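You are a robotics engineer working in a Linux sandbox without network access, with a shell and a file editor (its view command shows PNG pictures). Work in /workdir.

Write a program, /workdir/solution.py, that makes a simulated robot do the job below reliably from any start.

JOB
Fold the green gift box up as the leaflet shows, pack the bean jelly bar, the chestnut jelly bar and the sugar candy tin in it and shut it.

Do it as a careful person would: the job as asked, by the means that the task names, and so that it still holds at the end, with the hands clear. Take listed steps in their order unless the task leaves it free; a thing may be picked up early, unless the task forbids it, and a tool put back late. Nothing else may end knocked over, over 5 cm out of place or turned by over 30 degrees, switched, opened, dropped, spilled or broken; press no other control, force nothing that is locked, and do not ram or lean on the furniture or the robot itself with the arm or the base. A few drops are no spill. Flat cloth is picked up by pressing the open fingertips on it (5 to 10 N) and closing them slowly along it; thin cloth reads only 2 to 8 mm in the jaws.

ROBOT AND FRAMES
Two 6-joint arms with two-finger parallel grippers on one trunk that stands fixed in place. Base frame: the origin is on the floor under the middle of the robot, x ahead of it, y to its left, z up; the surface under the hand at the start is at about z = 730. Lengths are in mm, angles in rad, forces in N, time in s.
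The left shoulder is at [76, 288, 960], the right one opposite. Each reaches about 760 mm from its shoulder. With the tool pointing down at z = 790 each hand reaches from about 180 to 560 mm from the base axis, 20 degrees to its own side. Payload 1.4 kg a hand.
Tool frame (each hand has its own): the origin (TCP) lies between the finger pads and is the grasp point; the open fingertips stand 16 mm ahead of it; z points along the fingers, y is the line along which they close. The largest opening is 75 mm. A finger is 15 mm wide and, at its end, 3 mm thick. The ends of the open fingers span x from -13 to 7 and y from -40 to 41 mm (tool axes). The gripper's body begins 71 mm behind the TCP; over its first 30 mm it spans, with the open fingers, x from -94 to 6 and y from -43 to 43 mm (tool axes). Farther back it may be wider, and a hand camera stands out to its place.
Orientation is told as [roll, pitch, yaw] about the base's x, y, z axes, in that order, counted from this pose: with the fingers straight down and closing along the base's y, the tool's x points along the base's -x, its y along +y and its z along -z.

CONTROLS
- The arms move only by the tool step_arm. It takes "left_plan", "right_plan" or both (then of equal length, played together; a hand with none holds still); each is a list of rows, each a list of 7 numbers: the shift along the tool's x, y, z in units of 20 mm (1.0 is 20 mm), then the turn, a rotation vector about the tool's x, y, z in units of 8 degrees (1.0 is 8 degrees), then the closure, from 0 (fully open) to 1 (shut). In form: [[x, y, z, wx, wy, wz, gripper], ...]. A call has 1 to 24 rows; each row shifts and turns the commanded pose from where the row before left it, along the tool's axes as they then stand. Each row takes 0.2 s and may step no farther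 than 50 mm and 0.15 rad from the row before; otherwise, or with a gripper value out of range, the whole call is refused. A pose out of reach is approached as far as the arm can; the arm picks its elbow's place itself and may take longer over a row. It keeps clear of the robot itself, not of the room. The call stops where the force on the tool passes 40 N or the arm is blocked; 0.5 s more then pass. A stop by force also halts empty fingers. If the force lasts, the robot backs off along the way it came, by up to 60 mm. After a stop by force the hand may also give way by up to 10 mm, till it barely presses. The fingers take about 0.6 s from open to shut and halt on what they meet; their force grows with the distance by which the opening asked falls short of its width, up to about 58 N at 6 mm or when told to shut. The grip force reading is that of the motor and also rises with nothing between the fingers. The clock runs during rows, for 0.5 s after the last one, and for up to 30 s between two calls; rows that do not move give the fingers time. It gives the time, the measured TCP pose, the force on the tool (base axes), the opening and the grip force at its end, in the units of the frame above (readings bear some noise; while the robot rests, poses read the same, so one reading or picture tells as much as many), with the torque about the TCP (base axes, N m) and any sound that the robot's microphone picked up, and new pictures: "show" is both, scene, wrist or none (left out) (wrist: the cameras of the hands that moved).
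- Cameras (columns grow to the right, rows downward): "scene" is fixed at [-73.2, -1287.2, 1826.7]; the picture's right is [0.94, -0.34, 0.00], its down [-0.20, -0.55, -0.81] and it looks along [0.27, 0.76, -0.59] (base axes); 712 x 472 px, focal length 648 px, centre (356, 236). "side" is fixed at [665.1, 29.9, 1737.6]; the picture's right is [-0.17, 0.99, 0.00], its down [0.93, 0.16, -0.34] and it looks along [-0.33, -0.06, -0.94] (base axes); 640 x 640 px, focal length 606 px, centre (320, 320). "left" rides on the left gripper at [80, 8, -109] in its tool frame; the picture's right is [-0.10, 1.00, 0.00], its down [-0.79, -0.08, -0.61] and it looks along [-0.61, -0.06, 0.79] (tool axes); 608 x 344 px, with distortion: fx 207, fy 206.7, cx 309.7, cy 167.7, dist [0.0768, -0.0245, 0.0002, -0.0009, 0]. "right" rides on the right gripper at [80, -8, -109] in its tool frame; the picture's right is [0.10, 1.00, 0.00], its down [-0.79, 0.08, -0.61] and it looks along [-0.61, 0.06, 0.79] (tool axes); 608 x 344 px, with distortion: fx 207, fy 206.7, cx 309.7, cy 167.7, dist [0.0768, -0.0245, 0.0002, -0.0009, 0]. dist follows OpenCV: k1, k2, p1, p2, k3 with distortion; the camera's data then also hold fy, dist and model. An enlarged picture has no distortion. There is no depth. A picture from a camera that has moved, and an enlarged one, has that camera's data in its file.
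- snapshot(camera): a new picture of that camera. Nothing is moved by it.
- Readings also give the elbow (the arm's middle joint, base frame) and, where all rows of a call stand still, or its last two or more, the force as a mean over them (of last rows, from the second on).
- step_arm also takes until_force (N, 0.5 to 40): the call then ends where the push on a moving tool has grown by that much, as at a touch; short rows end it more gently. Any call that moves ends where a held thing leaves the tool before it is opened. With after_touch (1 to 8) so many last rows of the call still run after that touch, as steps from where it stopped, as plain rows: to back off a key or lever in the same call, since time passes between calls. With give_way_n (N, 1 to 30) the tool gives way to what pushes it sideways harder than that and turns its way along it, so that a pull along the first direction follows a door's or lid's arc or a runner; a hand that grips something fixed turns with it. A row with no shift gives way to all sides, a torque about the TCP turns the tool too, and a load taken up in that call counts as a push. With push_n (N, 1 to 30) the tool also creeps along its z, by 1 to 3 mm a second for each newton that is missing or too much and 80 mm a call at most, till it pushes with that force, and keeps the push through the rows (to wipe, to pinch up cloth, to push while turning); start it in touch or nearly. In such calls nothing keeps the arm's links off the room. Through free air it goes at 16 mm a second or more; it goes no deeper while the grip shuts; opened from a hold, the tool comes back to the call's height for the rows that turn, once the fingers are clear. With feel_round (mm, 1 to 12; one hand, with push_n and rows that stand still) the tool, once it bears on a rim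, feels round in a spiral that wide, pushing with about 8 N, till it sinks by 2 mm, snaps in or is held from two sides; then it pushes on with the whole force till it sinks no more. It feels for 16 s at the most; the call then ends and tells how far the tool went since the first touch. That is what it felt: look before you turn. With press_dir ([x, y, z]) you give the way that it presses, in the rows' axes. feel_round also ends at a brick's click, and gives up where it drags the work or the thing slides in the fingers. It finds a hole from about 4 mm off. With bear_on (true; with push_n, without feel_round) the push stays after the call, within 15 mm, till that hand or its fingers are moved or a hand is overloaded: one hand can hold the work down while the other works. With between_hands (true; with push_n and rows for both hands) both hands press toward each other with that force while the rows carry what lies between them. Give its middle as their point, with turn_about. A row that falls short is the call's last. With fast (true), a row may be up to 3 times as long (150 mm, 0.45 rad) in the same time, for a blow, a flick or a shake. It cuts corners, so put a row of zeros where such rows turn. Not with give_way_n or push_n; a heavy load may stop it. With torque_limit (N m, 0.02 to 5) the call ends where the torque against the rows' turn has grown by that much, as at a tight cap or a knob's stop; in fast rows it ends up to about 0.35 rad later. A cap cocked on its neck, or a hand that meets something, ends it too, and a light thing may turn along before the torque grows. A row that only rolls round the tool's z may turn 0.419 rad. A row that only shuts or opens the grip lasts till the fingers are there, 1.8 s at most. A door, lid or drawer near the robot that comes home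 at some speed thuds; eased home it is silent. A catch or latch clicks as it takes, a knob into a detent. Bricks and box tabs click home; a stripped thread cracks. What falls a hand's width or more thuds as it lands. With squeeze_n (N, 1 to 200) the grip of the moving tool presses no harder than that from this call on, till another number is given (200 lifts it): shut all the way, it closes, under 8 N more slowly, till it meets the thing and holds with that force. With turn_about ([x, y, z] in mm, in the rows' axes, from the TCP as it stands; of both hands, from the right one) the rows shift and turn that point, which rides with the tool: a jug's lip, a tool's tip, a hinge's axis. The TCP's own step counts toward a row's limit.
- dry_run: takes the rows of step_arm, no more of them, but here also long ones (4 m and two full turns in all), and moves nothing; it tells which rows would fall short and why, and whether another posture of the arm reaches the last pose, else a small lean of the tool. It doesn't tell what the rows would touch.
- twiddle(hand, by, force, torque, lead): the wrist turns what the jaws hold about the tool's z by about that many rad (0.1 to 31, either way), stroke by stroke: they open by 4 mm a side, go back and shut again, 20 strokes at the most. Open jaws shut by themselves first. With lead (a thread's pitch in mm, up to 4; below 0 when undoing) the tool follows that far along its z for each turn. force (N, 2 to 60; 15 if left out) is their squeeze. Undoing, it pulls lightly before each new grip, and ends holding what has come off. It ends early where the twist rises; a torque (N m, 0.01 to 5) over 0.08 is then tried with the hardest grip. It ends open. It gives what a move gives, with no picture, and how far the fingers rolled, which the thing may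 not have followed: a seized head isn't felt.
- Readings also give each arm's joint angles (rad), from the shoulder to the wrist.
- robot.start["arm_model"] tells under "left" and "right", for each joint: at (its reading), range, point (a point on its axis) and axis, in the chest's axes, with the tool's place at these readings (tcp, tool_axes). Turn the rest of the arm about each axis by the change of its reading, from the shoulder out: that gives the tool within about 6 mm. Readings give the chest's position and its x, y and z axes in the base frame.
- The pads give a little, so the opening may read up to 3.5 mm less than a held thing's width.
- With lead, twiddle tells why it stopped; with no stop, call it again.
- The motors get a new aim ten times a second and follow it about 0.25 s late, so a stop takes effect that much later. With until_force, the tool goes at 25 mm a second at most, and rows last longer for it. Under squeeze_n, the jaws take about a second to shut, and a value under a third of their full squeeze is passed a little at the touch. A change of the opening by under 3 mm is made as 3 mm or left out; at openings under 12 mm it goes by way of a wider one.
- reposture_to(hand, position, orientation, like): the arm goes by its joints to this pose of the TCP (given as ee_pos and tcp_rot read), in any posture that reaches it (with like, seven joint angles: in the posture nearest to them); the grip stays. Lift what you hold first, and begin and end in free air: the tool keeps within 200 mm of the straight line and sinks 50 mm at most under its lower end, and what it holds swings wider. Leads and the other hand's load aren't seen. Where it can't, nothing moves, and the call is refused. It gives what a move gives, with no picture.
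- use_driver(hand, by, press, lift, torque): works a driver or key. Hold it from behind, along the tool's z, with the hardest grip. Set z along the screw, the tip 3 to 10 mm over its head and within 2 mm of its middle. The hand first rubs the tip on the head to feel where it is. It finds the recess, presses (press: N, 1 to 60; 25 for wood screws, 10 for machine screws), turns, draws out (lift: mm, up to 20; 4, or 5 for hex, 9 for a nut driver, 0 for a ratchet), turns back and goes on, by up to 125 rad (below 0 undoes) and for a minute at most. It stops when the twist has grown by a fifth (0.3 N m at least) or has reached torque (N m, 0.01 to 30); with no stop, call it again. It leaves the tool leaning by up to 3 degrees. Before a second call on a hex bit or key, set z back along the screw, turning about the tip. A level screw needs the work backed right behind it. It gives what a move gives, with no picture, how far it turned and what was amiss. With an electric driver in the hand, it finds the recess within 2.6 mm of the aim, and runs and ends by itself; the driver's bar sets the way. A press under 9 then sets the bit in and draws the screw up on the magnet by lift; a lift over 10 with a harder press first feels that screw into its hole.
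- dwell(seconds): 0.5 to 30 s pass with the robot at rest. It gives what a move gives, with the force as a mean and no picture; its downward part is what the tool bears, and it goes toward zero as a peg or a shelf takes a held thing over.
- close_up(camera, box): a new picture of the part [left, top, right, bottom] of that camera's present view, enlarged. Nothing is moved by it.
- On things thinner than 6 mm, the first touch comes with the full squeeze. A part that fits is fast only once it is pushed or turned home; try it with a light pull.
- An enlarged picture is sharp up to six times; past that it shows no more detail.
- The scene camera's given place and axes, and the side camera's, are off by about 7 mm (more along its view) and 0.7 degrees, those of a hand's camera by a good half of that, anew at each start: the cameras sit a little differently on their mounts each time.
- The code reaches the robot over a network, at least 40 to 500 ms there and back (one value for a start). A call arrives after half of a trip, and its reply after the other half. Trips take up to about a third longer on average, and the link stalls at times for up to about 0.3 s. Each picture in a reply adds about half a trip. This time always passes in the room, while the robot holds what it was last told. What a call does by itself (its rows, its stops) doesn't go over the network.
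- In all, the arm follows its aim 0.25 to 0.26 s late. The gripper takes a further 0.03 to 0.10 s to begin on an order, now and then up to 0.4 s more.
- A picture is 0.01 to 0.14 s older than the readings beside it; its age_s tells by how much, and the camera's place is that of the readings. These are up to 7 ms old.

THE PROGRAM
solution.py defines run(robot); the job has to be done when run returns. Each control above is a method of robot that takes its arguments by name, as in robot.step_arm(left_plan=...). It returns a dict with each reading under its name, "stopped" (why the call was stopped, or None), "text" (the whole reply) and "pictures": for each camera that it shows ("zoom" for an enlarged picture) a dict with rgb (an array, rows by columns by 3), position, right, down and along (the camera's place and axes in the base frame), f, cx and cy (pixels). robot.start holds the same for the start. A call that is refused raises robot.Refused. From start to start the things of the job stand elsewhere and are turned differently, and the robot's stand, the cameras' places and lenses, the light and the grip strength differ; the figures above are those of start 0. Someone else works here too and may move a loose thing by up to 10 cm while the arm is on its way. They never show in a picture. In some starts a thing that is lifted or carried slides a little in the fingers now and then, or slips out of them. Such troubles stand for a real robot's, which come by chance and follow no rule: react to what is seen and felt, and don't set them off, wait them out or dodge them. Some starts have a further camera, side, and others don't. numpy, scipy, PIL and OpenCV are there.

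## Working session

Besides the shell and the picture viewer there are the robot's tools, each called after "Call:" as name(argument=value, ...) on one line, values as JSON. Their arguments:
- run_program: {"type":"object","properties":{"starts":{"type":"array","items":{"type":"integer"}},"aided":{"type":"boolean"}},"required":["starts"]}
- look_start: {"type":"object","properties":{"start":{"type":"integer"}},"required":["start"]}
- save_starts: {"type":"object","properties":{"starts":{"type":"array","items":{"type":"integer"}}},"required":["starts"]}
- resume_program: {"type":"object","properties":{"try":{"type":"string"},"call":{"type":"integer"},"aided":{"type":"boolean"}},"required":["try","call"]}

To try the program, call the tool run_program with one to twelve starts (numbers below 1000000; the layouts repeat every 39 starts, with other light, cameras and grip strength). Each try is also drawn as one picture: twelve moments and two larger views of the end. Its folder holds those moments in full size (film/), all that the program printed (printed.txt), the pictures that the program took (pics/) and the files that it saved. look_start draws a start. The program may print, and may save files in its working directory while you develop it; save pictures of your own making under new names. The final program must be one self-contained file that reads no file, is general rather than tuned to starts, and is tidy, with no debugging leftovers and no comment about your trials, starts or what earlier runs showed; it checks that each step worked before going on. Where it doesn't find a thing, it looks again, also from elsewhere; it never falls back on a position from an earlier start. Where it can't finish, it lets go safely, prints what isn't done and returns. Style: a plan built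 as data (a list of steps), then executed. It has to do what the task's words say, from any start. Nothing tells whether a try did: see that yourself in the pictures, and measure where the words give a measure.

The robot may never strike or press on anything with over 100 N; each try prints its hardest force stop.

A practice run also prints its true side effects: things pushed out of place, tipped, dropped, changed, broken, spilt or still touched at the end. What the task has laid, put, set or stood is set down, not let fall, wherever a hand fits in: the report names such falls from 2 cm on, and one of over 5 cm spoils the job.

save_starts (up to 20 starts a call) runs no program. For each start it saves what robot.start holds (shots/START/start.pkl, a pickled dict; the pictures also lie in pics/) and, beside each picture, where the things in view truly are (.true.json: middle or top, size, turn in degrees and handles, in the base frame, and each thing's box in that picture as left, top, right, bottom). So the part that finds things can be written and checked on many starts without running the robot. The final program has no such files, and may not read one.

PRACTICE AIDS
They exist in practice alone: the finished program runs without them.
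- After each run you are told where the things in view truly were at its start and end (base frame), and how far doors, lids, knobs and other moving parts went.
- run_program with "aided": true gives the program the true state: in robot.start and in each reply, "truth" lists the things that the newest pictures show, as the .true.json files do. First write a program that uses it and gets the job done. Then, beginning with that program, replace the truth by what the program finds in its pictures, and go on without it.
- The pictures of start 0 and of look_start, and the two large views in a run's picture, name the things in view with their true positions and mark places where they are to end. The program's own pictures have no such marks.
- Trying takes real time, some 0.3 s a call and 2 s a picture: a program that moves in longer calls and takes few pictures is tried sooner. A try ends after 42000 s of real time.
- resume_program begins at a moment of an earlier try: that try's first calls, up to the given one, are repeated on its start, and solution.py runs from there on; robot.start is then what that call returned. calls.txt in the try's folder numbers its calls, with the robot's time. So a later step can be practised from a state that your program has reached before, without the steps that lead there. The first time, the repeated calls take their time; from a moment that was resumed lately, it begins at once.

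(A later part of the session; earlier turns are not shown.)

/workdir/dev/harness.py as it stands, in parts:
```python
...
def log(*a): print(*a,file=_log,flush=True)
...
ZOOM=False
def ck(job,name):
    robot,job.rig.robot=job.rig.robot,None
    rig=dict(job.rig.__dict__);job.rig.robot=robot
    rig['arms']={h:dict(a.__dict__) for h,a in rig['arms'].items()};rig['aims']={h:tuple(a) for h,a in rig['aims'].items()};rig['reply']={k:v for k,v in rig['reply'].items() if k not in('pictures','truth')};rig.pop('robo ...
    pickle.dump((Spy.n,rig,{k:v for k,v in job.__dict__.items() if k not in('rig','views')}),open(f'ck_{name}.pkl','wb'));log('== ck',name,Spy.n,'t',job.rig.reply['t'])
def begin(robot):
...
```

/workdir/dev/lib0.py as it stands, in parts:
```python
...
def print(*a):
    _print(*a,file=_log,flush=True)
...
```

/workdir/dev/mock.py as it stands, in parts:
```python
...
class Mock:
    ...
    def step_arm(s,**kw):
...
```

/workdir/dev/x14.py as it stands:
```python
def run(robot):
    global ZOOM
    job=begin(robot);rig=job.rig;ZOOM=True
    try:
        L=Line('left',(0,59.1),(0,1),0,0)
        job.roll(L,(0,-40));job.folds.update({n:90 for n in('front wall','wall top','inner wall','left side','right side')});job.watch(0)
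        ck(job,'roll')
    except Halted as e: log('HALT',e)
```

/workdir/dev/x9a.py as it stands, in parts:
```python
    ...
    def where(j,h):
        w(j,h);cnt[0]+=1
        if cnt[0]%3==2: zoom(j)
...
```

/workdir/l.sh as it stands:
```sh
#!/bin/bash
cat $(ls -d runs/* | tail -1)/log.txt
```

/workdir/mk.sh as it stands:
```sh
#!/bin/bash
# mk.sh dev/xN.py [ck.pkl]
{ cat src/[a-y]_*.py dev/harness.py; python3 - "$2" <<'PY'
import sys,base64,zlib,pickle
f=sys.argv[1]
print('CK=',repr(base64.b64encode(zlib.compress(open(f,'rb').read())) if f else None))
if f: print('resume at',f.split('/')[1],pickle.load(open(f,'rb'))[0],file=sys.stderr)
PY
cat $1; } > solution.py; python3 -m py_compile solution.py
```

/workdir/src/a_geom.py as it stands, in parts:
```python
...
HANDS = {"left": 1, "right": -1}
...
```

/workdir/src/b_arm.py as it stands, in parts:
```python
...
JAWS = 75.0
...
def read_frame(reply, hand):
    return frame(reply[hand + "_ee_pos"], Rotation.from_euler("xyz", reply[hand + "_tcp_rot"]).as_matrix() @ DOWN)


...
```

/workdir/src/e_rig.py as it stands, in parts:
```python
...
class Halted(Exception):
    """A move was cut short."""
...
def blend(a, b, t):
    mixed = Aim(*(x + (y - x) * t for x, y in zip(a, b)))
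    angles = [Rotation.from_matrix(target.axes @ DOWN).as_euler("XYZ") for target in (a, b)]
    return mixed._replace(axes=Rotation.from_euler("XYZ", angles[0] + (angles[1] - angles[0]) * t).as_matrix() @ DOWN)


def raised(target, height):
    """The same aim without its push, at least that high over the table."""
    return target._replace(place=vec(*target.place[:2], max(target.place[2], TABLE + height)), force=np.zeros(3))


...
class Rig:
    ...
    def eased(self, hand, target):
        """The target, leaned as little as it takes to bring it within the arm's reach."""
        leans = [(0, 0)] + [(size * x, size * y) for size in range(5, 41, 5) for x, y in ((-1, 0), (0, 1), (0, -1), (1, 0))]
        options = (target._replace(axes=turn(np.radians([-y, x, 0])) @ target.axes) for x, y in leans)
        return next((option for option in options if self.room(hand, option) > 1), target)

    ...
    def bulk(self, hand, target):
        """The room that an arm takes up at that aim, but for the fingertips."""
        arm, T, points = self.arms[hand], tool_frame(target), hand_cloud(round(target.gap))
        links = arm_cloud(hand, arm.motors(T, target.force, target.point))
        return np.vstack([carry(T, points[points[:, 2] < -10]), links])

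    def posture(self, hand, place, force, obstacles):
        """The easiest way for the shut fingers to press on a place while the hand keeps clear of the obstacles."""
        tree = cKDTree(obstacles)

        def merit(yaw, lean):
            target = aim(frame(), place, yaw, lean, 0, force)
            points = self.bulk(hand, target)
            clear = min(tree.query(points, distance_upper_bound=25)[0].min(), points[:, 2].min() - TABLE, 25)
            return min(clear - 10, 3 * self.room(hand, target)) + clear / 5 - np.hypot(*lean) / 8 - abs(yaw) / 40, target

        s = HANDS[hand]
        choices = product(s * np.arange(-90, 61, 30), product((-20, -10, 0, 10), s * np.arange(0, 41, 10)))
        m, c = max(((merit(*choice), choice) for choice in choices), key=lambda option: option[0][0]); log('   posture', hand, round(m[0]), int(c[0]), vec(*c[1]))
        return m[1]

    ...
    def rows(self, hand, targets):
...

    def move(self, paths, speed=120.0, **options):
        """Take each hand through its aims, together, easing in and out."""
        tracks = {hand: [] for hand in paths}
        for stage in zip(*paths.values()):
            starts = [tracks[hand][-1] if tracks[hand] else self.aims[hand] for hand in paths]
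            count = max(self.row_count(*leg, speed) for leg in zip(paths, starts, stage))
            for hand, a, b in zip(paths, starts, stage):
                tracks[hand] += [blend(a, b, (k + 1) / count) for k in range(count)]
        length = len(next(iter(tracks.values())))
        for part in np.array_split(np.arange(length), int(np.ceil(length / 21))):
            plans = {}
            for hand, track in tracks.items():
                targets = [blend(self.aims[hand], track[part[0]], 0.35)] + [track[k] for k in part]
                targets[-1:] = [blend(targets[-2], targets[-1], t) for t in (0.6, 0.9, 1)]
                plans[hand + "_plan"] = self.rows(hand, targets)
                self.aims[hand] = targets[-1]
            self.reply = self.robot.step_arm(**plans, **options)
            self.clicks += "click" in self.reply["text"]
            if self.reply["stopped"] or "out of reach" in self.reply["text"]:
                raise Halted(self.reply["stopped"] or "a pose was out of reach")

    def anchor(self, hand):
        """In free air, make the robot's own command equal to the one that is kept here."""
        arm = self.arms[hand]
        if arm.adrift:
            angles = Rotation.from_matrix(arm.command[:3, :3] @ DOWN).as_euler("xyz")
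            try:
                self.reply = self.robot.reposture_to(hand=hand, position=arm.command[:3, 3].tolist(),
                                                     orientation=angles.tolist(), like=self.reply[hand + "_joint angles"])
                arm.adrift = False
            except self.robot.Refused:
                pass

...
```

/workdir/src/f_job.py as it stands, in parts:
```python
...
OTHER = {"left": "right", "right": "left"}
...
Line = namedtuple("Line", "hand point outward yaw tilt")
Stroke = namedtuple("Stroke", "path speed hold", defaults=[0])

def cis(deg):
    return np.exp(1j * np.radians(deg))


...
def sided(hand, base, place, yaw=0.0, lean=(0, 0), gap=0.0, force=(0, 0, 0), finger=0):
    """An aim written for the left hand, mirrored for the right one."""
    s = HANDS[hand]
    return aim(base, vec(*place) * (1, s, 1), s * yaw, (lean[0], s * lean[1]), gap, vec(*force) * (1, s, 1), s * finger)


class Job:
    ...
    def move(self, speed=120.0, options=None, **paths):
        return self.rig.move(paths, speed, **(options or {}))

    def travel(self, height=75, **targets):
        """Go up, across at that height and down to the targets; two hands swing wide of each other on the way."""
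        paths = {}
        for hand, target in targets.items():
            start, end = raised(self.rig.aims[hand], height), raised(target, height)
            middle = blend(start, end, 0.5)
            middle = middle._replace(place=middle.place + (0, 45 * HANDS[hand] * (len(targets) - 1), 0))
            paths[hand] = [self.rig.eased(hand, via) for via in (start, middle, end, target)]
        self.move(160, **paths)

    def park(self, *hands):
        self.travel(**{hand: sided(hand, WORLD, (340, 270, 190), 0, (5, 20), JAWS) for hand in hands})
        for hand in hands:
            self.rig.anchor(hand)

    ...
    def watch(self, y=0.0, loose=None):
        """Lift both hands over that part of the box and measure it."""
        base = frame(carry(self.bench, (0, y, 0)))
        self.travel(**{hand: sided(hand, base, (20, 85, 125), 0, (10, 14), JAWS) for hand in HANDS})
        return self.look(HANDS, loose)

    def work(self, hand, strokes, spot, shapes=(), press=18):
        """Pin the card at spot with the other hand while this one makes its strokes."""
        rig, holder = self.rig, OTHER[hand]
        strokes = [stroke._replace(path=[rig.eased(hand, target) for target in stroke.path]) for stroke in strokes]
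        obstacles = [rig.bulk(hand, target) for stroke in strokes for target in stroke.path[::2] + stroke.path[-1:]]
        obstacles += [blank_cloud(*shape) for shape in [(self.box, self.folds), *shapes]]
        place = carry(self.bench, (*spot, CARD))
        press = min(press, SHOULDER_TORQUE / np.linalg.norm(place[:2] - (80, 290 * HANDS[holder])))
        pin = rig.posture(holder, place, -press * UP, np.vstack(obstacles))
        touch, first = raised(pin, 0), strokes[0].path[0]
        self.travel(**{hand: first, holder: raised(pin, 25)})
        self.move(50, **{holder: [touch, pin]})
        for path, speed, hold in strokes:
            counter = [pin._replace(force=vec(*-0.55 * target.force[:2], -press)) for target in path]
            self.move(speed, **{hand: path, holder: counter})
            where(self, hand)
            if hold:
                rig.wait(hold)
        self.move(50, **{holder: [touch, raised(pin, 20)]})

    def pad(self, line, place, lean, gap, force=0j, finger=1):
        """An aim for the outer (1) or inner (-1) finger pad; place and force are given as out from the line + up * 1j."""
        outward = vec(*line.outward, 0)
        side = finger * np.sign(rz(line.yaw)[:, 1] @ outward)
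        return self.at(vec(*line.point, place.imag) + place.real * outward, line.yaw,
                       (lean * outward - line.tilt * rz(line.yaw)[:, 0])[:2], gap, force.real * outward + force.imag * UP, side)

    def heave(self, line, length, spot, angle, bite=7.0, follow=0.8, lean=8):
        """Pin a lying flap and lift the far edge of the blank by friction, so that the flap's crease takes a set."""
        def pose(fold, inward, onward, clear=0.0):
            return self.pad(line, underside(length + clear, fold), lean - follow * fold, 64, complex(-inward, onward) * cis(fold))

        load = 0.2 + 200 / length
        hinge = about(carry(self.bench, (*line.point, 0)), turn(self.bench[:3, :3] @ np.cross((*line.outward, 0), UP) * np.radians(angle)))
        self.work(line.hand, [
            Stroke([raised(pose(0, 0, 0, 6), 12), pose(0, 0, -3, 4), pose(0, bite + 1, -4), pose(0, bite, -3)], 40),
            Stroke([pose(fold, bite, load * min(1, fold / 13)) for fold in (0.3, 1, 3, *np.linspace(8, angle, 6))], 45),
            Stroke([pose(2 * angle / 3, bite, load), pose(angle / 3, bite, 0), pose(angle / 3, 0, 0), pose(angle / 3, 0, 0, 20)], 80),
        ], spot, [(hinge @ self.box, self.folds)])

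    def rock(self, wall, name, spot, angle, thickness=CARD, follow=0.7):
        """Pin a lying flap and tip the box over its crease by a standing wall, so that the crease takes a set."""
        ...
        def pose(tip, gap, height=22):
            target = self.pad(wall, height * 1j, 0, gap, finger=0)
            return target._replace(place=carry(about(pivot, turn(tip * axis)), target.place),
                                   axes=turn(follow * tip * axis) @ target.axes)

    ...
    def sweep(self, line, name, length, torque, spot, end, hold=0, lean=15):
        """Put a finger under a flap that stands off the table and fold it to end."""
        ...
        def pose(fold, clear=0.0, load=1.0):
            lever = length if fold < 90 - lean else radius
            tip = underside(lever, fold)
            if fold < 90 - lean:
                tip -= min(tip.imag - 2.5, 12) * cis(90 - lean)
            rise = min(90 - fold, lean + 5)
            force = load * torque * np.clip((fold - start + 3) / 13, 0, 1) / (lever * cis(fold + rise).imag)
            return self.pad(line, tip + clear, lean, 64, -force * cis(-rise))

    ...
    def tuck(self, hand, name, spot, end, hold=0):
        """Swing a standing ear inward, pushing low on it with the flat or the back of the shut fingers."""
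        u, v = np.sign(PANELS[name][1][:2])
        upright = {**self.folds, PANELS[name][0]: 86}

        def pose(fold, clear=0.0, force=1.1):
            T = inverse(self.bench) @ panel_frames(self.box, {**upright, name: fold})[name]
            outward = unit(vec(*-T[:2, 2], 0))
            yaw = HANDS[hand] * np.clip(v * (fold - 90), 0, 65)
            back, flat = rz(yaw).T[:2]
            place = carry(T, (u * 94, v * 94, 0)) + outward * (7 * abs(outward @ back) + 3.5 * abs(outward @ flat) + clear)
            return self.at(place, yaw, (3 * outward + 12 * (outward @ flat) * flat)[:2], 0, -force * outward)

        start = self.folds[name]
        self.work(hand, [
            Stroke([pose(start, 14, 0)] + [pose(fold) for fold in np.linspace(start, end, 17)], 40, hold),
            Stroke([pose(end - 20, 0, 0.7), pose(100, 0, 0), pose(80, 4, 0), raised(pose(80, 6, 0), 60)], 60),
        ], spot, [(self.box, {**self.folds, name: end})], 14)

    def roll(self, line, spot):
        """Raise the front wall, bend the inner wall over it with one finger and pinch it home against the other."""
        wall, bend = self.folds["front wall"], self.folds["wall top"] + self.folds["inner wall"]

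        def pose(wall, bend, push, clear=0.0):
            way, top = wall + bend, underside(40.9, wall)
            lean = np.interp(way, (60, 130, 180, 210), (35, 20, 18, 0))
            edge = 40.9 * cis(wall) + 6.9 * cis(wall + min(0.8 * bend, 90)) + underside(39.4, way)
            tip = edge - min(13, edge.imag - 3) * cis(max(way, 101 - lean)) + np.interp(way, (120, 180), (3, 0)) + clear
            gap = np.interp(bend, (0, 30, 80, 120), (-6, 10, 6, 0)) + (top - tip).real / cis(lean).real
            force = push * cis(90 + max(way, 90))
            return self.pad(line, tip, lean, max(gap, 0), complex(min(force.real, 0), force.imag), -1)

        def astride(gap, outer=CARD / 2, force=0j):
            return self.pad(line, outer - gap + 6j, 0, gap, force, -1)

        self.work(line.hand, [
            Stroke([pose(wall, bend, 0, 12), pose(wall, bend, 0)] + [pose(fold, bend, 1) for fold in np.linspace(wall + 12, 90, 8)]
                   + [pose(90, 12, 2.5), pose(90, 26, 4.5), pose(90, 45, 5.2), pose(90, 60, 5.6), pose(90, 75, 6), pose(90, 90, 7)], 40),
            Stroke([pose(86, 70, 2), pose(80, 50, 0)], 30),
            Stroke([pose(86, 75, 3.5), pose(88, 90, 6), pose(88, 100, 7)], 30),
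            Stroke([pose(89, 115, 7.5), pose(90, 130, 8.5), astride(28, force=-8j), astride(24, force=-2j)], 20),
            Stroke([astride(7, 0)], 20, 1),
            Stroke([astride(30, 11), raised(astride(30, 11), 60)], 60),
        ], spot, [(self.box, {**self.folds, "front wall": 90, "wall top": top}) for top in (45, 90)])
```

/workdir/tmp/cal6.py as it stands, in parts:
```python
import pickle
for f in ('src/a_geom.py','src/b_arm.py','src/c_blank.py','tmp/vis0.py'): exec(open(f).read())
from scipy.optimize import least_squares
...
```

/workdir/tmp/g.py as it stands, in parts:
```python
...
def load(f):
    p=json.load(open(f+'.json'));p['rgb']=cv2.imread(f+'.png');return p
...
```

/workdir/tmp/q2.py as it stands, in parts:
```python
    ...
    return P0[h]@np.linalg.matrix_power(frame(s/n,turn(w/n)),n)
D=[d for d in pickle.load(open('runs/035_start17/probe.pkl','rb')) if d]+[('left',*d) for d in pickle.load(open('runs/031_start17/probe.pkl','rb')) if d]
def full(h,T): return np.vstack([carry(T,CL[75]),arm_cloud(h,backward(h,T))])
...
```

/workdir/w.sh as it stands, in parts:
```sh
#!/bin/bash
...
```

```bash
cd /workdir; python3 - <<'E'
s=open('src/f_job.py').read()
s=s.replace('"path speed hold", defaults=[0])','"path speed hold squeeze", defaults=[0, 200])')
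s=s.replace("for path, speed, hold in strokes:","for path, speed, hold, squeeze in strokes:").replace("self.move(speed, **{hand: path, holder: counter})","self.move(speed, {'squeeze_n': squeeze}, **{hand: path, holder: counter})")
s=s.replace("outer - gap + 6j, 0, gap, force, -1)","outer - gap + 11j, 0, gap, force, -1)")
s=s.replace('''            Stroke([astride(7, 0)], 20, 1),
            Stroke([astride(30, 11), raised(astride(30, 11), 60)], 60),
''','''            Stroke([astride(6, -0.5)], 20),
            Stroke([astride(6, -0.5, -17j)], 20, 1.5, 12),
            Stroke([astride(20, 6.5, -10j), astride(20, 6.5), raised(astride(20, 6.5), 52), raised(crown, 52), raised(crown, 0), crown], 80, 1),
            Stroke([raised(crown, 0), raised(crown, 60)], 60),
''').replace('''        self.work(line.hand, [
            Stroke([pose(wall, bend, 0, 12)''','''        crown = self.pad(line, -6 + 44j, 0, 0, -17j, 0)
        self.work(line.hand, [
            Stroke([pose(wall, bend, 0, 12)''')
open('src/f_job.py','w').write(s)
E
./mk.sh dev/x14.py runs/043_start17/ck_fw.pkl && python3 dev/mock.py -v
```

```text
   posture right 15 0 [-10. -20.]
call 216 {'hands': 8}
== ck roll 218 t 509.19999999999993
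mock ok t=509resume at 043_start17 193
```

Call:
resume_program(try="043_start17", call=193, aided=true)

```text
start 17: the program ran to its end; ended at 493 s after 13 calls; force stops 1, the hardest at 40 N; side effects: sweets box is still touched; sweets box front is still touched; sweets box inner is still touched; picture: runs/048_start17/film.png
truly, at the start (base frame, mm): green gift box middle [393.0, 41.0, 731.0], turned -78.0 degrees; bean jelly bar middle [400.0, 340.0, 739.0], turned -83.0 degrees; green gift box inside top [394.0, 41.0, 733.0], turned -78.0 degrees; chestnut jelly bar middle [511.0, 240.0, 739.0], turned -125.0 degrees; sugar candy tin middle [324.0, -154.0, 739.0], turned -108.0 degrees; green gift box inner wall middle [268.0, 15.0, 731.0], turned to -0.0 degrees (shut 90.0, open 0.0); green gift box wall top middle [291.0, 20.0, 731.0], turned to -0.0 degrees (shut 90.0, open 0.0); green gift box front wall middle [315.0, 25.0, 731.0], turned to -0.0 degrees (shut 90.0, open 0.0); green gift box right front ear middle [333.0, -75.0, 731.0], turned to -0.0 degrees (shut 90.0, open 0.0); green gift box left side middle [372.0, 141.0, 731.0], turned to 0.0 degrees (shut 90.0, open 0.0); green gift box left back ear middle [450.0, 157.0, 731.0], turned to 0.0 degrees (shut 90.0, open 0.0); green gift box left front ear middle [293.0, 124.0, 731.0], turned to -0.0 degrees (shut 90.0, open 0.0); green gift box right side middle [413.0, -59.0, 731.0], turned to 0.0 degrees (shut 90.0, open 0.0); green gift box left lid wing middle [528.0, 162.0, 731.0], turned to 0.0 degrees (shut 90.0, open 0.0); green gift box back wall middle [471.0, 57.0, 731.0], turned to -0.0 degrees (shut 90.0, open 0.0); green gift box right back ear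 middle [491.0, -43.0, 731.0], turned to 0.0 degrees (shut 90.0, open 0.0)
truly, at the end (base frame, mm): green gift box middle [400.0, 73.0, 732.0], turned -167.0 degrees; bean jelly bar middle [400.0, 340.0, 739.0], turned -83.0 degrees; green gift box inside top [400.0, 71.0, 733.0], turned -167.0 degrees; chestnut jelly bar middle [511.0, 240.0, 739.0], turned -125.0 degrees; sugar candy tin middle [312.0, -158.0, 739.0], turned -107.0 degrees; green gift box inner wall middle [389.0, 120.0, 754.0], turned to 83.5 degrees (shut 90.0, open 0.0); green gift box front wall middle [386.0, 131.0, 752.0], turned to 88.3 degrees (shut 90.0, open 0.0); green gift box wall top middle [387.0, 128.0, 773.0], turned to 81.7 degrees (shut 90.0, open 0.0); green gift box back wall middle [418.0, -5.0, 732.0], turned to 0.1 degrees (shut 90.0, open 0.0); green gift box left front ear middle [442.0, 140.0, 753.0], turned to 89.4 degrees (shut 90.0, open 0.0); green gift box right back ear middle [356.0, 2.0, 753.0], turned to 82.1 degrees (shut 90.0, open 0.0); green gift box right front ear middle [332.0, 115.0, 753.0], turned to 89.4 degrees (shut 90.0, open 0.0); green gift box left back ear middle [470.0, 32.0, 753.0], turned to 88.8 degrees (shut 90.0, open 0.0); green gift box right side middle [320.0, 54.0, 752.0], turned to 88.3 degrees (shut 90.0, open 0.0); green gift box left side middle [480.0, 92.0, 752.0], turned to 88.3 degrees (shut 90.0, open 0.0); green gift box lid middle [435.0, -77.0, 732.0], turned to -0.0 degrees (shut 90.0, open 0.0)
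truly, parts that move: green gift box inner wall turns from 90 (shut) to 0 (open) degrees: -0 at the start, -0 to 83.5 on the way, 83.5 at the end; green gift box wall top turns from 90 (shut) to 0 (open) degrees: -0 at the start, -0 to 96.7 on the way, 81.7 at the end; green gift box front wall turns from 90 (shut) to 0 (open) degrees: -0 at the start, -0 to 91.8 on the way, 88.3 at the end; green gift box right front ear turns from 90 (shut) to 0 (open) degrees: -0 at the start, -0 to 100.9 on the way, 89.4 at the end; green gift box left side turns from 90 (shut) to 0 (open) degrees: 0 at the start, 0 to 90.4 on the way, 88.3 at the end; green gift box left back ear turns from 90 (shut) to 0 (open) degrees: 0 at the start, 0 to 88.9 on the way, 88.8 at the end; green gift box left front ear turns from 90 (shut) to 0 (open) degrees: -0 at the start, -0 to 110.5 on the way, 89.4 at the end; green gift box right side turns from 90 (shut) to 0 (open) degrees: 0 at the start, 0 to 90.4 on the way, 88.3 at the end
```

```bash
cd /workdir && ./l.sh | tail -n +8; ./w.sh 4 400
```

```text
    204 left at [-36.8   0.4  11.8] aim [-36.6  -0.   11.3] F [-1.3 -0.6 -0. ] gap 23.1
  zoom 205 ([400.0, 74.0, 731.0], -77.0, 0) IW59 WT97 RBE82 LBE89 FW90 RS90 LS90 RFE90 LFE91
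   !! 206 stopped in row 3 (right hand): the force on the tool passed its limit at 40 N (the readings are from after the stop); the commanded pose is now the measured one
HALT stopped in row 3 (right hand): the force on the tool passed its limit at 40 N (the readings are from after the stop); the commanded pose is now the measured one
```

```bash
cd /workdir; python3 - <<'E'
s=open('src/f_job.py').read()
s=s.replace('"path speed hold squeeze", defaults=[0, 200])','"path speed hold", defaults=[0])')
s=s.replace("for path, speed, hold, squeeze in strokes:","for path, speed, hold in strokes:").replace("self.move(speed, {'squeeze_n': squeeze}, **","self.move(speed, **")
a=s.index("        crown = self.pad")
s=s[:a]+'''        rise = [pose(wall, bend, 0, 12), pose(wall, bend, 0)] + [pose(fold, bend, 1) for fold in np.linspace(wall + 12, 90, 8)]
        over = [pose(90, 12, 2.5), pose(90, 26, 4.5), pose(90, 45, 5.2), pose(90, 60, 5.6), pose(90, 75, 6), pose(90, 90, 7)]
        ease = [pose(86, 70, 2), pose(80, 50, 0)]
        down = [pose(86, 75, 3.5), pose(88, 90, 6), pose(88, 100, 7), pose(89, 115, 7.5), pose(90, 130, 8.5)]
        self.work(line.hand, [Stroke(rise + over, 40), Stroke(ease, 30), Stroke(down + [astride(28, force=-8j), astride(24, force=-2j)], 25)],
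                  spot, [(self.box, {**self.folds, "front wall": 90, "wall top": top}) for top in (45, 90)])
        crown, apart = self.pad(line, -6 + 44j, 0, 0, -17j, 0), astride(20, 6.5)
        self.move(20, **{line.hand: [astride(6, -0.5)]}); where(self, line.hand)
        self.move(20, {"squeeze_n": 12}, **{line.hand: [astride(6, -0.5, -17j)] * 8}); where(self, line.hand)
        self.move(80, {"squeeze_n": 200}, **{line.hand: [astride(6, -0.5, -8j), apart, raised(apart, 52), raised(crown, 52), raised(crown, 0), crown, crown]}); where(self, line.hand)
        self.move(60, **{line.hand: [raised(crown, 0), raised(crown, 60)]})
'''
s=s.replace("outer - gap + 11j","outer - gap + 9j")
open('src/f_job.py','w').write(s)
E
./mk.sh dev/x14.py runs/043_start17/ck_fw.pkl && python3 dev/mock.py -v
```

```text
   posture right 15 0 [-10. -20.]
call 203 {'hands': 9}
call 204 {'hands': 14}
call 208 {'hands': 11}
call 210 {'hands': 11}
call 211 {'hands': 8}
== ck roll 213 t 507.19999999999993
mock ok t=507resume at 043_start17 193
```

Call:
resume_program(try="043_start17", call=193, aided=true)

```text
start 17: the program ran to its end; ended at 490 s after 9 calls; force stops 0; side effects: sweets box front is still touched; sweets box inner is still touched; picture: runs/049_start17/film.png
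truly, at the start (base frame, mm): green gift box middle [393.0, 41.0, 731.0], turned -78.0 degrees; bean jelly bar middle [400.0, 340.0, 739.0], turned -83.0 degrees; green gift box inside top [394.0, 41.0, 733.0], turned -78.0 degrees; chestnut jelly bar middle [511.0, 240.0, 739.0], turned -125.0 degrees; sugar candy tin middle [324.0, -154.0, 739.0], turned -108.0 degrees; green gift box inner wall middle [268.0, 15.0, 731.0], turned to -0.0 degrees (shut 90.0, open 0.0); green gift box wall top middle [291.0, 20.0, 731.0], turned to -0.0 degrees (shut 90.0, open 0.0); green gift box front wall middle [315.0, 25.0, 731.0], turned to -0.0 degrees (shut 90.0, open 0.0); green gift box right front ear middle [333.0, -75.0, 731.0], turned to -0.0 degrees (shut 90.0, open 0.0); green gift box left side middle [372.0, 141.0, 731.0], turned to 0.0 degrees (shut 90.0, open 0.0); green gift box left back ear middle [450.0, 157.0, 731.0], turned to 0.0 degrees (shut 90.0, open 0.0); green gift box left front ear middle [293.0, 124.0, 731.0], turned to -0.0 degrees (shut 90.0, open 0.0); green gift box right side middle [413.0, -59.0, 731.0], turned to 0.0 degrees (shut 90.0, open 0.0); green gift box left lid wing middle [528.0, 162.0, 731.0], turned to 0.0 degrees (shut 90.0, open 0.0); green gift box back wall middle [471.0, 57.0, 731.0], turned to -0.0 degrees (shut 90.0, open 0.0); green gift box right back ear middle [491.0, -43.0, 731.0], turned to 0.0 degrees (shut 90.0, open 0.0)
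truly, at the end (base frame, mm): green gift box middle [400.0, 73.0, 732.0], turned -167.0 degrees; bean jelly bar middle [400.0, 340.0, 739.0], turned -83.0 degrees; green gift box inside top [400.0, 71.0, 733.0], turned -167.0 degrees; chestnut jelly bar middle [511.0, 240.0, 739.0], turned -125.0 degrees; sugar candy tin middle [312.0, -158.0, 739.0], turned -107.0 degrees; green gift box inner wall middle [389.0, 117.0, 755.0], turned to 74.4 degrees (shut 90.0, open 0.0); green gift box front wall middle [386.0, 131.0, 752.0], turned to 87.8 degrees (shut 90.0, open 0.0); green gift box wall top middle [387.0, 128.0, 773.0], turned to 81.8 degrees (shut 90.0, open 0.0); green gift box back wall middle [418.0, -5.0, 732.0], turned to -0.0 degrees (shut 90.0, open 0.0); green gift box left front ear middle [442.0, 140.0, 753.0], turned to 89.4 degrees (shut 90.0, open 0.0); green gift box right front ear middle [332.0, 114.0, 753.0], turned to 89.4 degrees (shut 90.0, open 0.0); green gift box right back ear middle [356.0, 2.0, 753.0], turned to 82.1 degrees (shut 90.0, open 0.0); green gift box left back ear middle [470.0, 32.0, 753.0], turned to 88.8 degrees (shut 90.0, open 0.0); green gift box right side middle [320.0, 54.0, 752.0], turned to 88.1 degrees (shut 90.0, open 0.0); green gift box left side middle [480.0, 92.0, 752.0], turned to 88.1 degrees (shut 90.0, open 0.0); green gift box lid middle [436.0, -77.0, 732.0], turned to 0.0 degrees (shut 90.0, open 0.0)
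truly, parts that move: green gift box inner wall turns from 90 (shut) to 0 (open) degrees: -0 at the start, -0 to 77.3 on the way, 74.4 at the end; green gift box wall top turns from 90 (shut) to 0 (open) degrees: -0 at the start, -0 to 81.8 on the way, 81.8 at the end; green gift box front wall turns from 90 (shut) to 0 (open) degrees: -0 at the start, -0 to 91.7 on the way, 87.8 at the end; green gift box right front ear turns from 90 (shut) to 0 (open) degrees: -0 at the start, -0 to 100.8 on the way, 89.4 at the end; green gift box left side turns from 90 (shut) to 0 (open) degrees: 0 at the start, 0 to 88.1 on the way, 88.1 at the end; green gift box left back ear turns from 90 (shut) to 0 (open) degrees: 0 at the start, 0 to 88.9 on the way, 88.8 at the end; green gift box left front ear turns from 90 (shut) to 0 (open) degrees: -0 at the start, -0 to 110.6 on the way, 89.4 at the end; green gift box right side turns from 90 (shut) to 0 (open) degrees: 0 at the start, 0 to 88.1 on the way, 88.1 at the end
```

```bash
cd /workdir && ./l.sh | tail -n +6; ./w.sh 4 400
```

```text
   !! 202 stopped in row 23 (left hand): the held thing left the tool; the commanded pose is now the measured one
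HALT stopped in row 23 (left hand): the held thing left the tool; the commanded pose is now the measured one
```

```bash
cd /workdir; python3 - <<'E'
import pickle
D=pickle.load(open('runs/035_start17/probe.pkl','rb'))
print(sorted({d[3] for d in D},key=len)[0])
s=open('src/e_rig.py').read()
a=s.index("        length = len(next(iter(tracks.values())))");b=s.index("    def anchor(")
s=s[:a]+'''        length, done, restarts = len(next(iter(tracks.values()))), 0, 0
        while done < length:
            count = int(np.ceil((length - done) / np.ceil((length - done) / 21)))
            stop = self.play({hand: track[done:done + count] for hand, track in tracks.items()}, options)
            if stop:
                restarts += 1
                if carrying or restarts > 3 or "held thing" not in stop:
                    raise Halted(stop)
                count = int(np.clip(int(re.search(r"row (\\d+)", stop)[1]) - 2, 0, count - 1))
                self.aims.update({hand: track[done + count] for hand, track in tracks.items()})
            done += count

    def play(self, tracks, options):
        """Send one call's worth of aims; returns why it was cut short, if it was."""
        plans = {}
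        for hand, track in tracks.items():
            targets = [blend(self.aims[hand], track[0], 0.35)] + track
            targets[-1:] = [blend(targets[-2], targets[-1], t) for t in (0.6, 0.9, 1)]
            plans[hand + "_plan"] = self.rows(hand, targets)
            self.aims[hand] = targets[-1]
        self.reply = self.robot.step_arm(**plans, **options)
        self.clicks += "click" in self.reply["text"]
        stop = self.reply["stopped"] or ("a pose was out of reach" if "out of reach" in self.reply["text"] else None)
        if stop:
            for hand in tracks:
                self.arms[hand].command, self.arms[hand].adrift = read_frame(self.reply, hand), True
        return stop

'''+s[b:]
s=s.replace('''    def move(self, paths, speed=120.0, **options):
        """Take each hand through its aims, together, easing in and out."""''','''    def move(self, paths, speed=120.0, carrying=False, **options):
        """Take each hand through its aims, together; card that slides out of the jaws does not end the move."""''')
open('src/e_rig.py','w').write(s)
s=open('src/a_geom.py').read()
open('src/a_geom.py','w').write("import re\n"+s)
E
sed -i 's/job.roll(L,(0,-40))/job.roll(L,(0,-70))/' dev/x14.py
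./mk.sh dev/x14.py runs/043_start17/ck_fw.pkl && python3 dev/mock.py -v
```

```text
every row is in reach
   posture right 18 -30 [  0. -10.]
== ck roll 213 t 507.3999999999999
mock ok t=507resume at 043_start17 193
```

Call:
resume_program(try="043_start17", call=193, aided=true)

```text
start 17: the program ran to its end; ended at 489 s after 9 calls; force stops 1, the hardest at 40 N; side effects: sweets box inner is still touched; picture: runs/050_start17/film.png
truly, at the start (base frame, mm): green gift box middle [393.0, 41.0, 731.0], turned -78.0 degrees; bean jelly bar middle [400.0, 340.0, 739.0], turned -83.0 degrees; green gift box inside top [394.0, 41.0, 733.0], turned -78.0 degrees; chestnut jelly bar middle [511.0, 240.0, 739.0], turned -125.0 degrees; sugar candy tin middle [324.0, -154.0, 739.0], turned -108.0 degrees; green gift box inner wall middle [268.0, 15.0, 731.0], turned to -0.0 degrees (shut 90.0, open 0.0); green gift box wall top middle [291.0, 20.0, 731.0], turned to -0.0 degrees (shut 90.0, open 0.0); green gift box front wall middle [315.0, 25.0, 731.0], turned to -0.0 degrees (shut 90.0, open 0.0); green gift box right front ear middle [333.0, -75.0, 731.0], turned to -0.0 degrees (shut 90.0, open 0.0); green gift box left side middle [372.0, 141.0, 731.0], turned to 0.0 degrees (shut 90.0, open 0.0); green gift box left back ear middle [450.0, 157.0, 731.0], turned to 0.0 degrees (shut 90.0, open 0.0); green gift box left front ear middle [293.0, 124.0, 731.0], turned to -0.0 degrees (shut 90.0, open 0.0); green gift box right side middle [413.0, -59.0, 731.0], turned to 0.0 degrees (shut 90.0, open 0.0); green gift box left lid wing middle [528.0, 162.0, 731.0], turned to 0.0 degrees (shut 90.0, open 0.0); green gift box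 back wall middle [471.0, 57.0, 731.0], turned to -0.0 degrees (shut 90.0, open 0.0); green gift box right back ear middle [491.0, -43.0, 731.0], turned to 0.0 degrees (shut 90.0, open 0.0)
truly, at the end (base frame, mm): green gift box middle [411.0, 13.0, 732.0], turned -170.0 degrees; bean jelly bar middle [400.0, 340.0, 739.0], turned -83.0 degrees; green gift box inside top [411.0, 11.0, 733.0], turned -170.0 degrees; chestnut jelly bar middle [511.0, 240.0, 739.0], turned -125.0 degrees; sugar candy tin middle [307.0, -164.0, 739.0], turned -116.0 degrees; green gift box inner wall middle [395.0, 101.0, 792.0], turned to 1.4 degrees (shut 90.0, open 0.0); green gift box wall top middle [397.0, 91.0, 771.0], turned to 1.4 degrees (shut 90.0, open 0.0); green gift box front wall middle [399.0, 81.0, 750.0], turned to 62.5 degrees (shut 90.0, open 0.0); green gift box back wall middle [425.0, -66.0, 731.0], turned to -0.0 degrees (shut 90.0, open 0.0); green gift box left back ear middle [488.0, -30.0, 760.0], turned to 88.6 degrees (shut 90.0, open 0.0); green gift box right back ear middle [354.0, -57.0, 759.0], turned to 82.1 degrees (shut 90.0, open 0.0); green gift box left side middle [500.0, 29.0, 750.0], turned to 65.1 degrees (shut 90.0, open 0.0); green gift box left front ear middle [467.0, 79.0, 761.0], turned to 90.9 degrees (shut 90.0, open 0.0); green gift box right side middle [322.0, -3.0, 750.0], turned to 66.5 degrees (shut 90.0, open 0.0); green gift box right front ear middle [336.0, 56.0, 760.0], turned to 89.9 degrees (shut 90.0, open 0.0); green gift box lid middle [438.0, -139.0, 732.0], turned to 0.1 degrees (shut 90.0, open 0.0)
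truly, parts that move: green gift box inner wall turns from 90 (shut) to 0 (open) degrees: -0 at the start, -0 to 6.1 on the way, 1.4 at the end; green gift box wall top turns from 90 (shut) to 0 (open) degrees: -0 at the start, -0 to 7.3 on the way, 1.4 at the end; green gift box front wall turns from 90 (shut) to 0 (open) degrees: -0 at the start, -0 to 100.8 on the way, 62.5 at the end; green gift box right front ear turns from 90 (shut) to 0 (open) degrees: -0 at the start, -0 to 146.3 on the way, 89.9 at the end; green gift box left side turns from 90 (shut) to 0 (open) degrees: 0 at the start, 0 to 72.9 on the way, 65.1 at the end; green gift box left back ear turns from 90 (shut) to 0 (open) degrees: 0 at the start, 0 to 88.9 on the way, 88.6 at the end; green gift box left front ear turns from 90 (shut) to 0 (open) degrees: -0 at the start, -0 to 130.9 on the way, 90.9 at the end; green gift box right side turns from 90 (shut) to 0 (open) degrees: 0 at the start, 0 to 82.8 on the way, 66.5 at the end
```

```bash
cd /workdir && ./l.sh
```

```text
   posture right 18 -30 [  0. -10.]
    197 left at [-50.9  -2.2  45.2] aim [-26.1  -0.   46.4] F [-6.3  0.8 12.9] gap 39.8
  zoom 199 ([400.0, 74.0, 731.0], -77.0, 0) WT5 RBE82 LBE89 FW101 RS74 LS69 RFE146 LFE131
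    200 left at [-55.5  -0.7  66.6] aim [-49.4  -0.1  69.3] F [ 0.2  0.9 -1.3] gap 28.3
  zoom 201 ([400.0, 73.0, 740.0], -77.0, 8) BW8 WT2 RBE82 LBE89 FW89 RS71 LS68 RFE89 LFE89
   !! 202 stopped in row 17 (left hand): the force on the tool passed its limit at 40 N (the readings are from after the stop); the commanded pose is now the measured one
HALT stopped in row 17 (left hand): the force on the tool passed its limit at 40 N (the readings are from after the stop); the commanded pose is now the measured one
```

```bash
cd /workdir; python3 - <<'E'
s=open('src/f_job.py').read()
s=s.replace("force = load * torque * np.clip((fold - start + 3) / 13, 0, 1) / (lever * cis(fold + rise).imag)",
"force = load * torque * np.interp(fold, (start - 3, start + 10, 128, 160), (0, 1, 1, 1.7)) / (lever * cis(fold + rise).imag)")
s=s.replace('''        crown, apart =''','''        self.park(OTHER[line.hand])
        crown, apart =''')
open('src/f_job.py','w').write(s)
E
cat > dev/x15.py <<'E'
def run(robot):
    global ZOOM
    job=begin(robot);rig=job.rig
    try:
        job.sweep(Line('left',(81.5,25),(1,0),-90,15),'left side',41.2,150,(0,-25),160,8);job.folds['left side']=88;job.watch(0,{'left side':(0,120)})
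        job.sweep(Line('right',(-81.5,-25),(-1,0),90,20),'right side',41.2,150,(0,25),160,8);job.folds['right side']=88;job.watch(0,{'right side':(0,120)})
        ck(job,'sides')
        for hand,name,spot in [('left','left front ear',(0,-80)),('left','right front ear',(0,-80)),('right','left back ear',(0,85)),('right','right back ear',(0,85))]:
            job.tuck(hand,name,spot,148,6);job.folds[name]=85
        job.watch(0);ck(job,'ears')
        job.rock(Line('right',(-82,-35),(-1,0),90,30),'front wall',(-10,76),46);job.folds['front wall']=10;job.watch(0,{'front wall':(0,40)})
        ck(job,'fw');ZOOM=True
        job.roll(Line('left',(0,59.1),(0,1),0,0),(0,-40));job.folds.update({n:90 for n in('front wall','wall top','inner wall','left side','right side')});job.watch(0)
        ck(job,'roll')
    except Halted as e: log('HALT',e)
E
./mk.sh dev/x15.py runs/038_start17/ck_set.pkl && python3 dev/mock.py
```

```text
call 138 {'right LBE': (5, array([  8.,  12., -20.]))}
call 139 {'right LBE': (5, array([  8.,  12., -20.]))}
call 140 {'right LBE': (5, array([  8.,  12., -20.]))}
call 175 {'hands': 9}
mock ok t=476resume at 038_start17 103
```

Call:
resume_program(try="038_start17", call=103, aided=true)

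```text
start 17: the program ran to its end; ended at 474 s after 73 calls; force stops 0; side effects: sweets box front is still touched; sweets box roll is still touched; sweets box inner is still touched; picture: runs/051_start17/film.png
truly, at the start (base frame, mm): green gift box middle [393.0, 41.0, 731.0], turned -78.0 degrees; bean jelly bar middle [400.0, 340.0, 739.0], turned -83.0 degrees; green gift box inside top [394.0, 41.0, 733.0], turned -78.0 degrees; chestnut jelly bar middle [511.0, 240.0, 739.0], turned -125.0 degrees; sugar candy tin middle [324.0, -154.0, 739.0], turned -108.0 degrees; green gift box inner wall middle [268.0, 15.0, 731.0], turned to -0.0 degrees (shut 90.0, open 0.0); green gift box wall top middle [291.0, 20.0, 731.0], turned to -0.0 degrees (shut 90.0, open 0.0); green gift box front wall middle [315.0, 25.0, 731.0], turned to -0.0 degrees (shut 90.0, open 0.0); green gift box right front ear middle [333.0, -75.0, 731.0], turned to -0.0 degrees (shut 90.0, open 0.0); green gift box left side middle [372.0, 141.0, 731.0], turned to 0.0 degrees (shut 90.0, open 0.0); green gift box left back ear middle [450.0, 157.0, 731.0], turned to 0.0 degrees (shut 90.0, open 0.0); green gift box left front ear middle [293.0, 124.0, 731.0], turned to -0.0 degrees (shut 90.0, open 0.0); green gift box right side middle [413.0, -59.0, 731.0], turned to 0.0 degrees (shut 90.0, open 0.0); green gift box left lid wing middle [528.0, 162.0, 731.0], turned to 0.0 degrees (shut 90.0, open 0.0); green gift box back wall middle [471.0, 57.0, 731.0], turned to -0.0 degrees (shut 90.0, open 0.0); green gift box right back ear middle [491.0, -43.0, 731.0], turned to 0.0 degrees (shut 90.0, open 0.0)
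truly, at the end (base frame, mm): green gift box middle [411.0, 80.0, 731.0], turned -168.0 degrees; bean jelly bar middle [400.0, 340.0, 739.0], turned -83.0 degrees; green gift box inside top [412.0, 79.0, 733.0], turned -168.0 degrees; chestnut jelly bar middle [511.0, 240.0, 739.0], turned -125.0 degrees; sugar candy tin middle [312.0, -158.0, 739.0], turned -107.0 degrees; green gift box wall top middle [399.0, 135.0, 775.0], turned to 38.8 degrees (shut 90.0, open 0.0); green gift box inner wall middle [404.0, 114.0, 772.0], turned to 67.5 degrees (shut 90.0, open 0.0); green gift box front wall middle [399.0, 138.0, 752.0], turned to 91.3 degrees (shut 90.0, open 0.0); green gift box back wall middle [428.0, 2.0, 732.0], turned to 0.0 degrees (shut 90.0, open 0.0); green gift box left back ear middle [483.0, 38.0, 755.0], turned to 88.0 degrees (shut 90.0, open 0.0); green gift box left front ear middle [458.0, 145.0, 756.0], turned to 95.7 degrees (shut 90.0, open 0.0); green gift box right front ear middle [342.0, 120.0, 756.0], turned to 96.4 degrees (shut 90.0, open 0.0); green gift box right back ear middle [341.0, -15.0, 751.0], turned to -10.0 degrees (shut 90.0, open 0.0); green gift box right side middle [328.0, 63.0, 752.0], turned to 81.1 degrees (shut 90.0, open 0.0); green gift box left side middle [494.0, 98.0, 752.0], turned to 80.8 degrees (shut 90.0, open 0.0); green gift box lid middle [444.0, -70.0, 732.0], turned to 0.2 degrees (shut 90.0, open 0.0)
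truly, parts that move: green gift box inner wall turns from 90 (shut) to 0 (open) degrees: -0 at the start, -0 to 69.4 on the way, 67.5 at the end; green gift box wall top turns from 90 (shut) to 0 (open) degrees: -0 at the start, -0 to 57.8 on the way, 38.8 at the end; green gift box front wall turns from 90 (shut) to 0 (open) degrees: -0 at the start, -0 to 93.9 on the way, 91.3 at the end; green gift box right front ear turns from 90 (shut) to 0 (open) degrees: -0 at the start, -29.4 to 144.8 on the way, 96.4 at the end; green gift box left side turns from 90 (shut) to 0 (open) degrees: 0 at the start, 0 to 143.8 on the way, 80.8 at the end; green gift box left back ear turns from 90 (shut) to 0 (open) degrees: 0 at the start, -22 to 149.6 on the way, 88 at the end; green gift box left front ear turns from 90 (shut) to 0 (open) degrees: -0 at the start, -22 to 148.9 on the way, 95.7 at the end; green gift box right side turns from 90 (shut) to 0 (open) degrees: 0 at the start, 0 to 146.8 on the way, 81.1 at the end
```

```bash
cd /workdir && ./l.sh | grep -v posture
```

```text
    106 left at [-25.7  70.6  32. ] aim [-25.   84.7  30.5] F [2.2 5.6 1.5] gap 63.1
    107 left at [-25.8  54.3  18. ] aim [-25.   54.6  12.8] F [-0.2  3.5 10.8] gap 62.8
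    109 left at [-25.4 102.3  56.1] aim [-25.  102.5  56.1] F [-0.2 -0.1  0.5] gap 62.8
  look 113 hit 420/44 box [384.8  75.4 730. ] [ -0.    0.  -76.2] ([400.0, 74.0, 732.0], -76.0, 0) LS85(85) LFE-3(-9) LBE-1(-9) RS11
    116 right at [ 24.7 -74.9  35. ] aim [ 25.  -85.4  30.4] F [ 2.8 -5.8 -0.4] gap 63.3
    117 right at [ 25.4 -57.7  21.5] aim [ 25.  -54.6  12.9] F [ 1.7 -5.5 14.7] gap 63.1
    119 right at [  24.  -102.4   54.8] aim [  25.  -102.5   56.2] F [ 1.5  0.1 -0.1] gap 63.1
  look 123 hit 407/63 box [385.7  74.9 730. ] [ -0.  -0. -76.] ([400.0, 75.0, 732.0], -76.0, 0) LS86(85) LFE-9(-9) LBE-5(-9) RS88(87) RBE3(-14)
== ck sides 123 t 294.6
    127 left at [-24.2  62.1  18.9] aim [-26.1  57.9  15.5] F [-0.9  0.2 -0.6] gap 0.0
    129 left at [-74.9  47.2  61. ] aim [-74.4  46.9  60. ] F [ 2.7  2.8 -1.9] gap 0.0
    134 left at [-28.6 -58.   17.6] aim [-28.3 -54.3  15.5] F [-1.8 -1.9  0.3] gap 0.0
    136 left at [-73.6 -46.7  60.7] aim [-73.3 -46.8  60. ] F [ 0.4 -0.1 -1. ] gap 0.0
    141 right at [23.5 60.9 14.9] aim [26.1 57.9 15.5] F [-0.9  4.3 -0.7] gap 0.0
    143 right at [73.8 47.  57.8] aim [74.4 46.9 60. ] F [ 0.1 -1.1 -0.8] gap 0.0
    148 right at [ 24.6 -60.7  15.3] aim [ 28.3 -54.3  15.5] F [ 0.9 -0.8  0.1] gap 0.0
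    150 right at [ 72.6 -46.   57.9] aim [ 73.3 -46.8  60. ] F [ 0.4 -1.  -0.3] gap 0.0
  look 154 hit 461/120 box [396.6  83.  729.9] [ -0.1   0.  -76.6] ([411.0, 83.0, 732.0], -76.0, 0) LS79(77) LFE87(88) LBE87(88) RS87 RFE84(85) RBE85(-9)
== ck ears 154 t 413.5
    157 right at [ 33.9 -83.3  22. ] aim [ 35.  -82.   21.9] F [ 1.1 -1.4  0.8] gap 2.0
    159 right at [  3.7 -82.2  74.1] aim [ -8.4 -82.   83.4] F [-4.5  7.4 -3.7] gap 2.0
    161 right at [ 21.1 -81.9  75.6] aim [ 21.5 -82.1  77.5] F [-0.3 -0.  -0.2] gap 30.0
  look 165 hit 424/94 box [396.7  80.3 729.9] [ -0.1   0.1 -78.2] ([411.0, 80.0, 732.0], -78.0, 0) FW10(12) LS78(77) LFE86(87) LBE87(88) RS84(76) RFE83(85) RBE85(-10)
== ck fw 165 t 445.8
    169 left at [-21.9   0.2  51.7] aim [-26.1  -0.1  46.1] F [0.5 0.1 6.9] gap 39.9
  zoom 171 ([411.0, 80.0, 731.0], -78.0, 0) LS79 LFE114 RS78 RBE-10 LBE88 FW94 WT58 IW15 RFE114
    172 left at [-48.6   0.1  72.8] aim [-49.4  -0.1  69.1] F [-0.6 -0.2  0.9] gap 28.9
  zoom 173 ([411.0, 80.0, 731.0], -78.0, 0) LS79 LFE88 RS76 RBE-10 LBE88 FW81 WT41 IW5 RFE87
    174 left at [-33.9   0.2  38.7] aim [-36.6  -0.    9.1] F [-0.1 -0.5 15.2] gap 25.0
  zoom 175 ([411.0, 80.0, 731.0], -78.0, 0) LS81 LFE96 RS81 RBE-10 LBE88 FW91 WT37 IW69 RFE96
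   !! 176 right hand out of reach, approached as far as the arm can: row 6 (row 6: the arm would meet the other arm; short by 4.0 mm and 0.017 rad)
HALT a pose was out of reach
```

```bash
cd /workdir
python3 - <<'E'
s=open('src/f_job.py').read()
a=s.index("    def travel(");b=s.index("    def park(")
s=s[:a]+'''    def travel(self, height=75, options=None, **targets):
        """Go up, across at that height and down to the targets, swinging as wide as keeps the hands apart."""
        def route(width):
            paths = {}
            for hand, target in targets.items():
                start, end = raised(self.rig.aims[hand], height), raised(target, height)
                wide = [via._replace(place=blend(start, end, t).place + (0, width * HANDS[hand], 0)) for via, t in ((start, 0.1), (end, 0.9))]
                paths[hand] = [self.rig.eased(hand, via) for via in [start] + wide * bool(width) + [end, target]]
            return paths

        routes = []
        for width in (0, 30, 60, 100, 150):
            routes.append((self.rig.clearance(route(width)), -width))
            if routes[-1][0] > 14:
                break
        self.move(160, options, **route(-max(routes)[1]))

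'''+s[b:]
s=s.replace("sided(hand, base, (20, 85, 125), 0, (10, 14), JAWS)","sided(hand, base, (-15 * HANDS[hand], 85, 155), 0, (10, 14), JAWS)")
s=s.replace("Stroke([pose(start, 14, 0)] +","Stroke([pose(start - 15, 12, 0)] +")
open('src/f_job.py','w').write(s)
s=open('src/e_rig.py').read()
s=s.replace('''    def posture(''','''    def clearance(self, paths):
        """How near the arms come to each other between the first and the last but one of these aims."""
        nearest = 30
        for stage, t in product(range(len(next(iter(paths.values()))) - 2), np.linspace(0.15, 0.85, 6)):
            left, right = (self.bulk(hand, blend(*paths[hand][stage:stage + 2], t) if hand in paths else self.aims[hand]) for hand in HANDS)
            nearest = min(nearest, cKDTree(left).query(right, distance_upper_bound=30)[0].min())
        return round(nearest)

    def posture(''')
open('src/e_rig.py','w').write(s)
E
cat > dev/x15.py <<'E'
def run(robot):
    global ZOOM
    job=begin(robot);rig=job.rig
    try:
        for hand,name,spot in [('left','left front ear',(0,-80)),('left','right front ear',(0,-80)),('right','left back ear',(0,85)),('right','right back ear',(0,85))]:
            job.tuck(hand,name,spot,148,6);job.folds[name]=85;job.watch(0,{name:(-20,110)})
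        ck(job,'ears')
        job.rock(Line('right',(-82,-35),(-1,0),90,30),'front wall',(-10,76),46);job.folds['front wall']=10;job.watch(0,{'front wall':(0,40)})
        job.sweep(Line('left',(81.5,25),(1,0),-90,15),'left side',41.2,40,(0,-35),95);job.folds['left side']=86;job.watch(0)
        ck(job,'fw');ZOOM=True
        job.roll(Line('left',(0,59.1),(0,1),0,0),(0,-45));job.folds.update({n:90 for n in('front wall','wall top','inner wall','left side','right side')});job.watch(0)
        ck(job,'roll')
    except Halted as e: log('HALT',e)
E
./mk.sh dev/x15.py runs/051_start17/ck_sides.pkl && python3 dev/mock.py
```

```text
call 146 {'right LBE': (5, array([  8.,  12., -20.]))}
call 175 {'hands': 14}
call 193 {'hands': 12}
mock ok t=515resume at 051_start17 123
```

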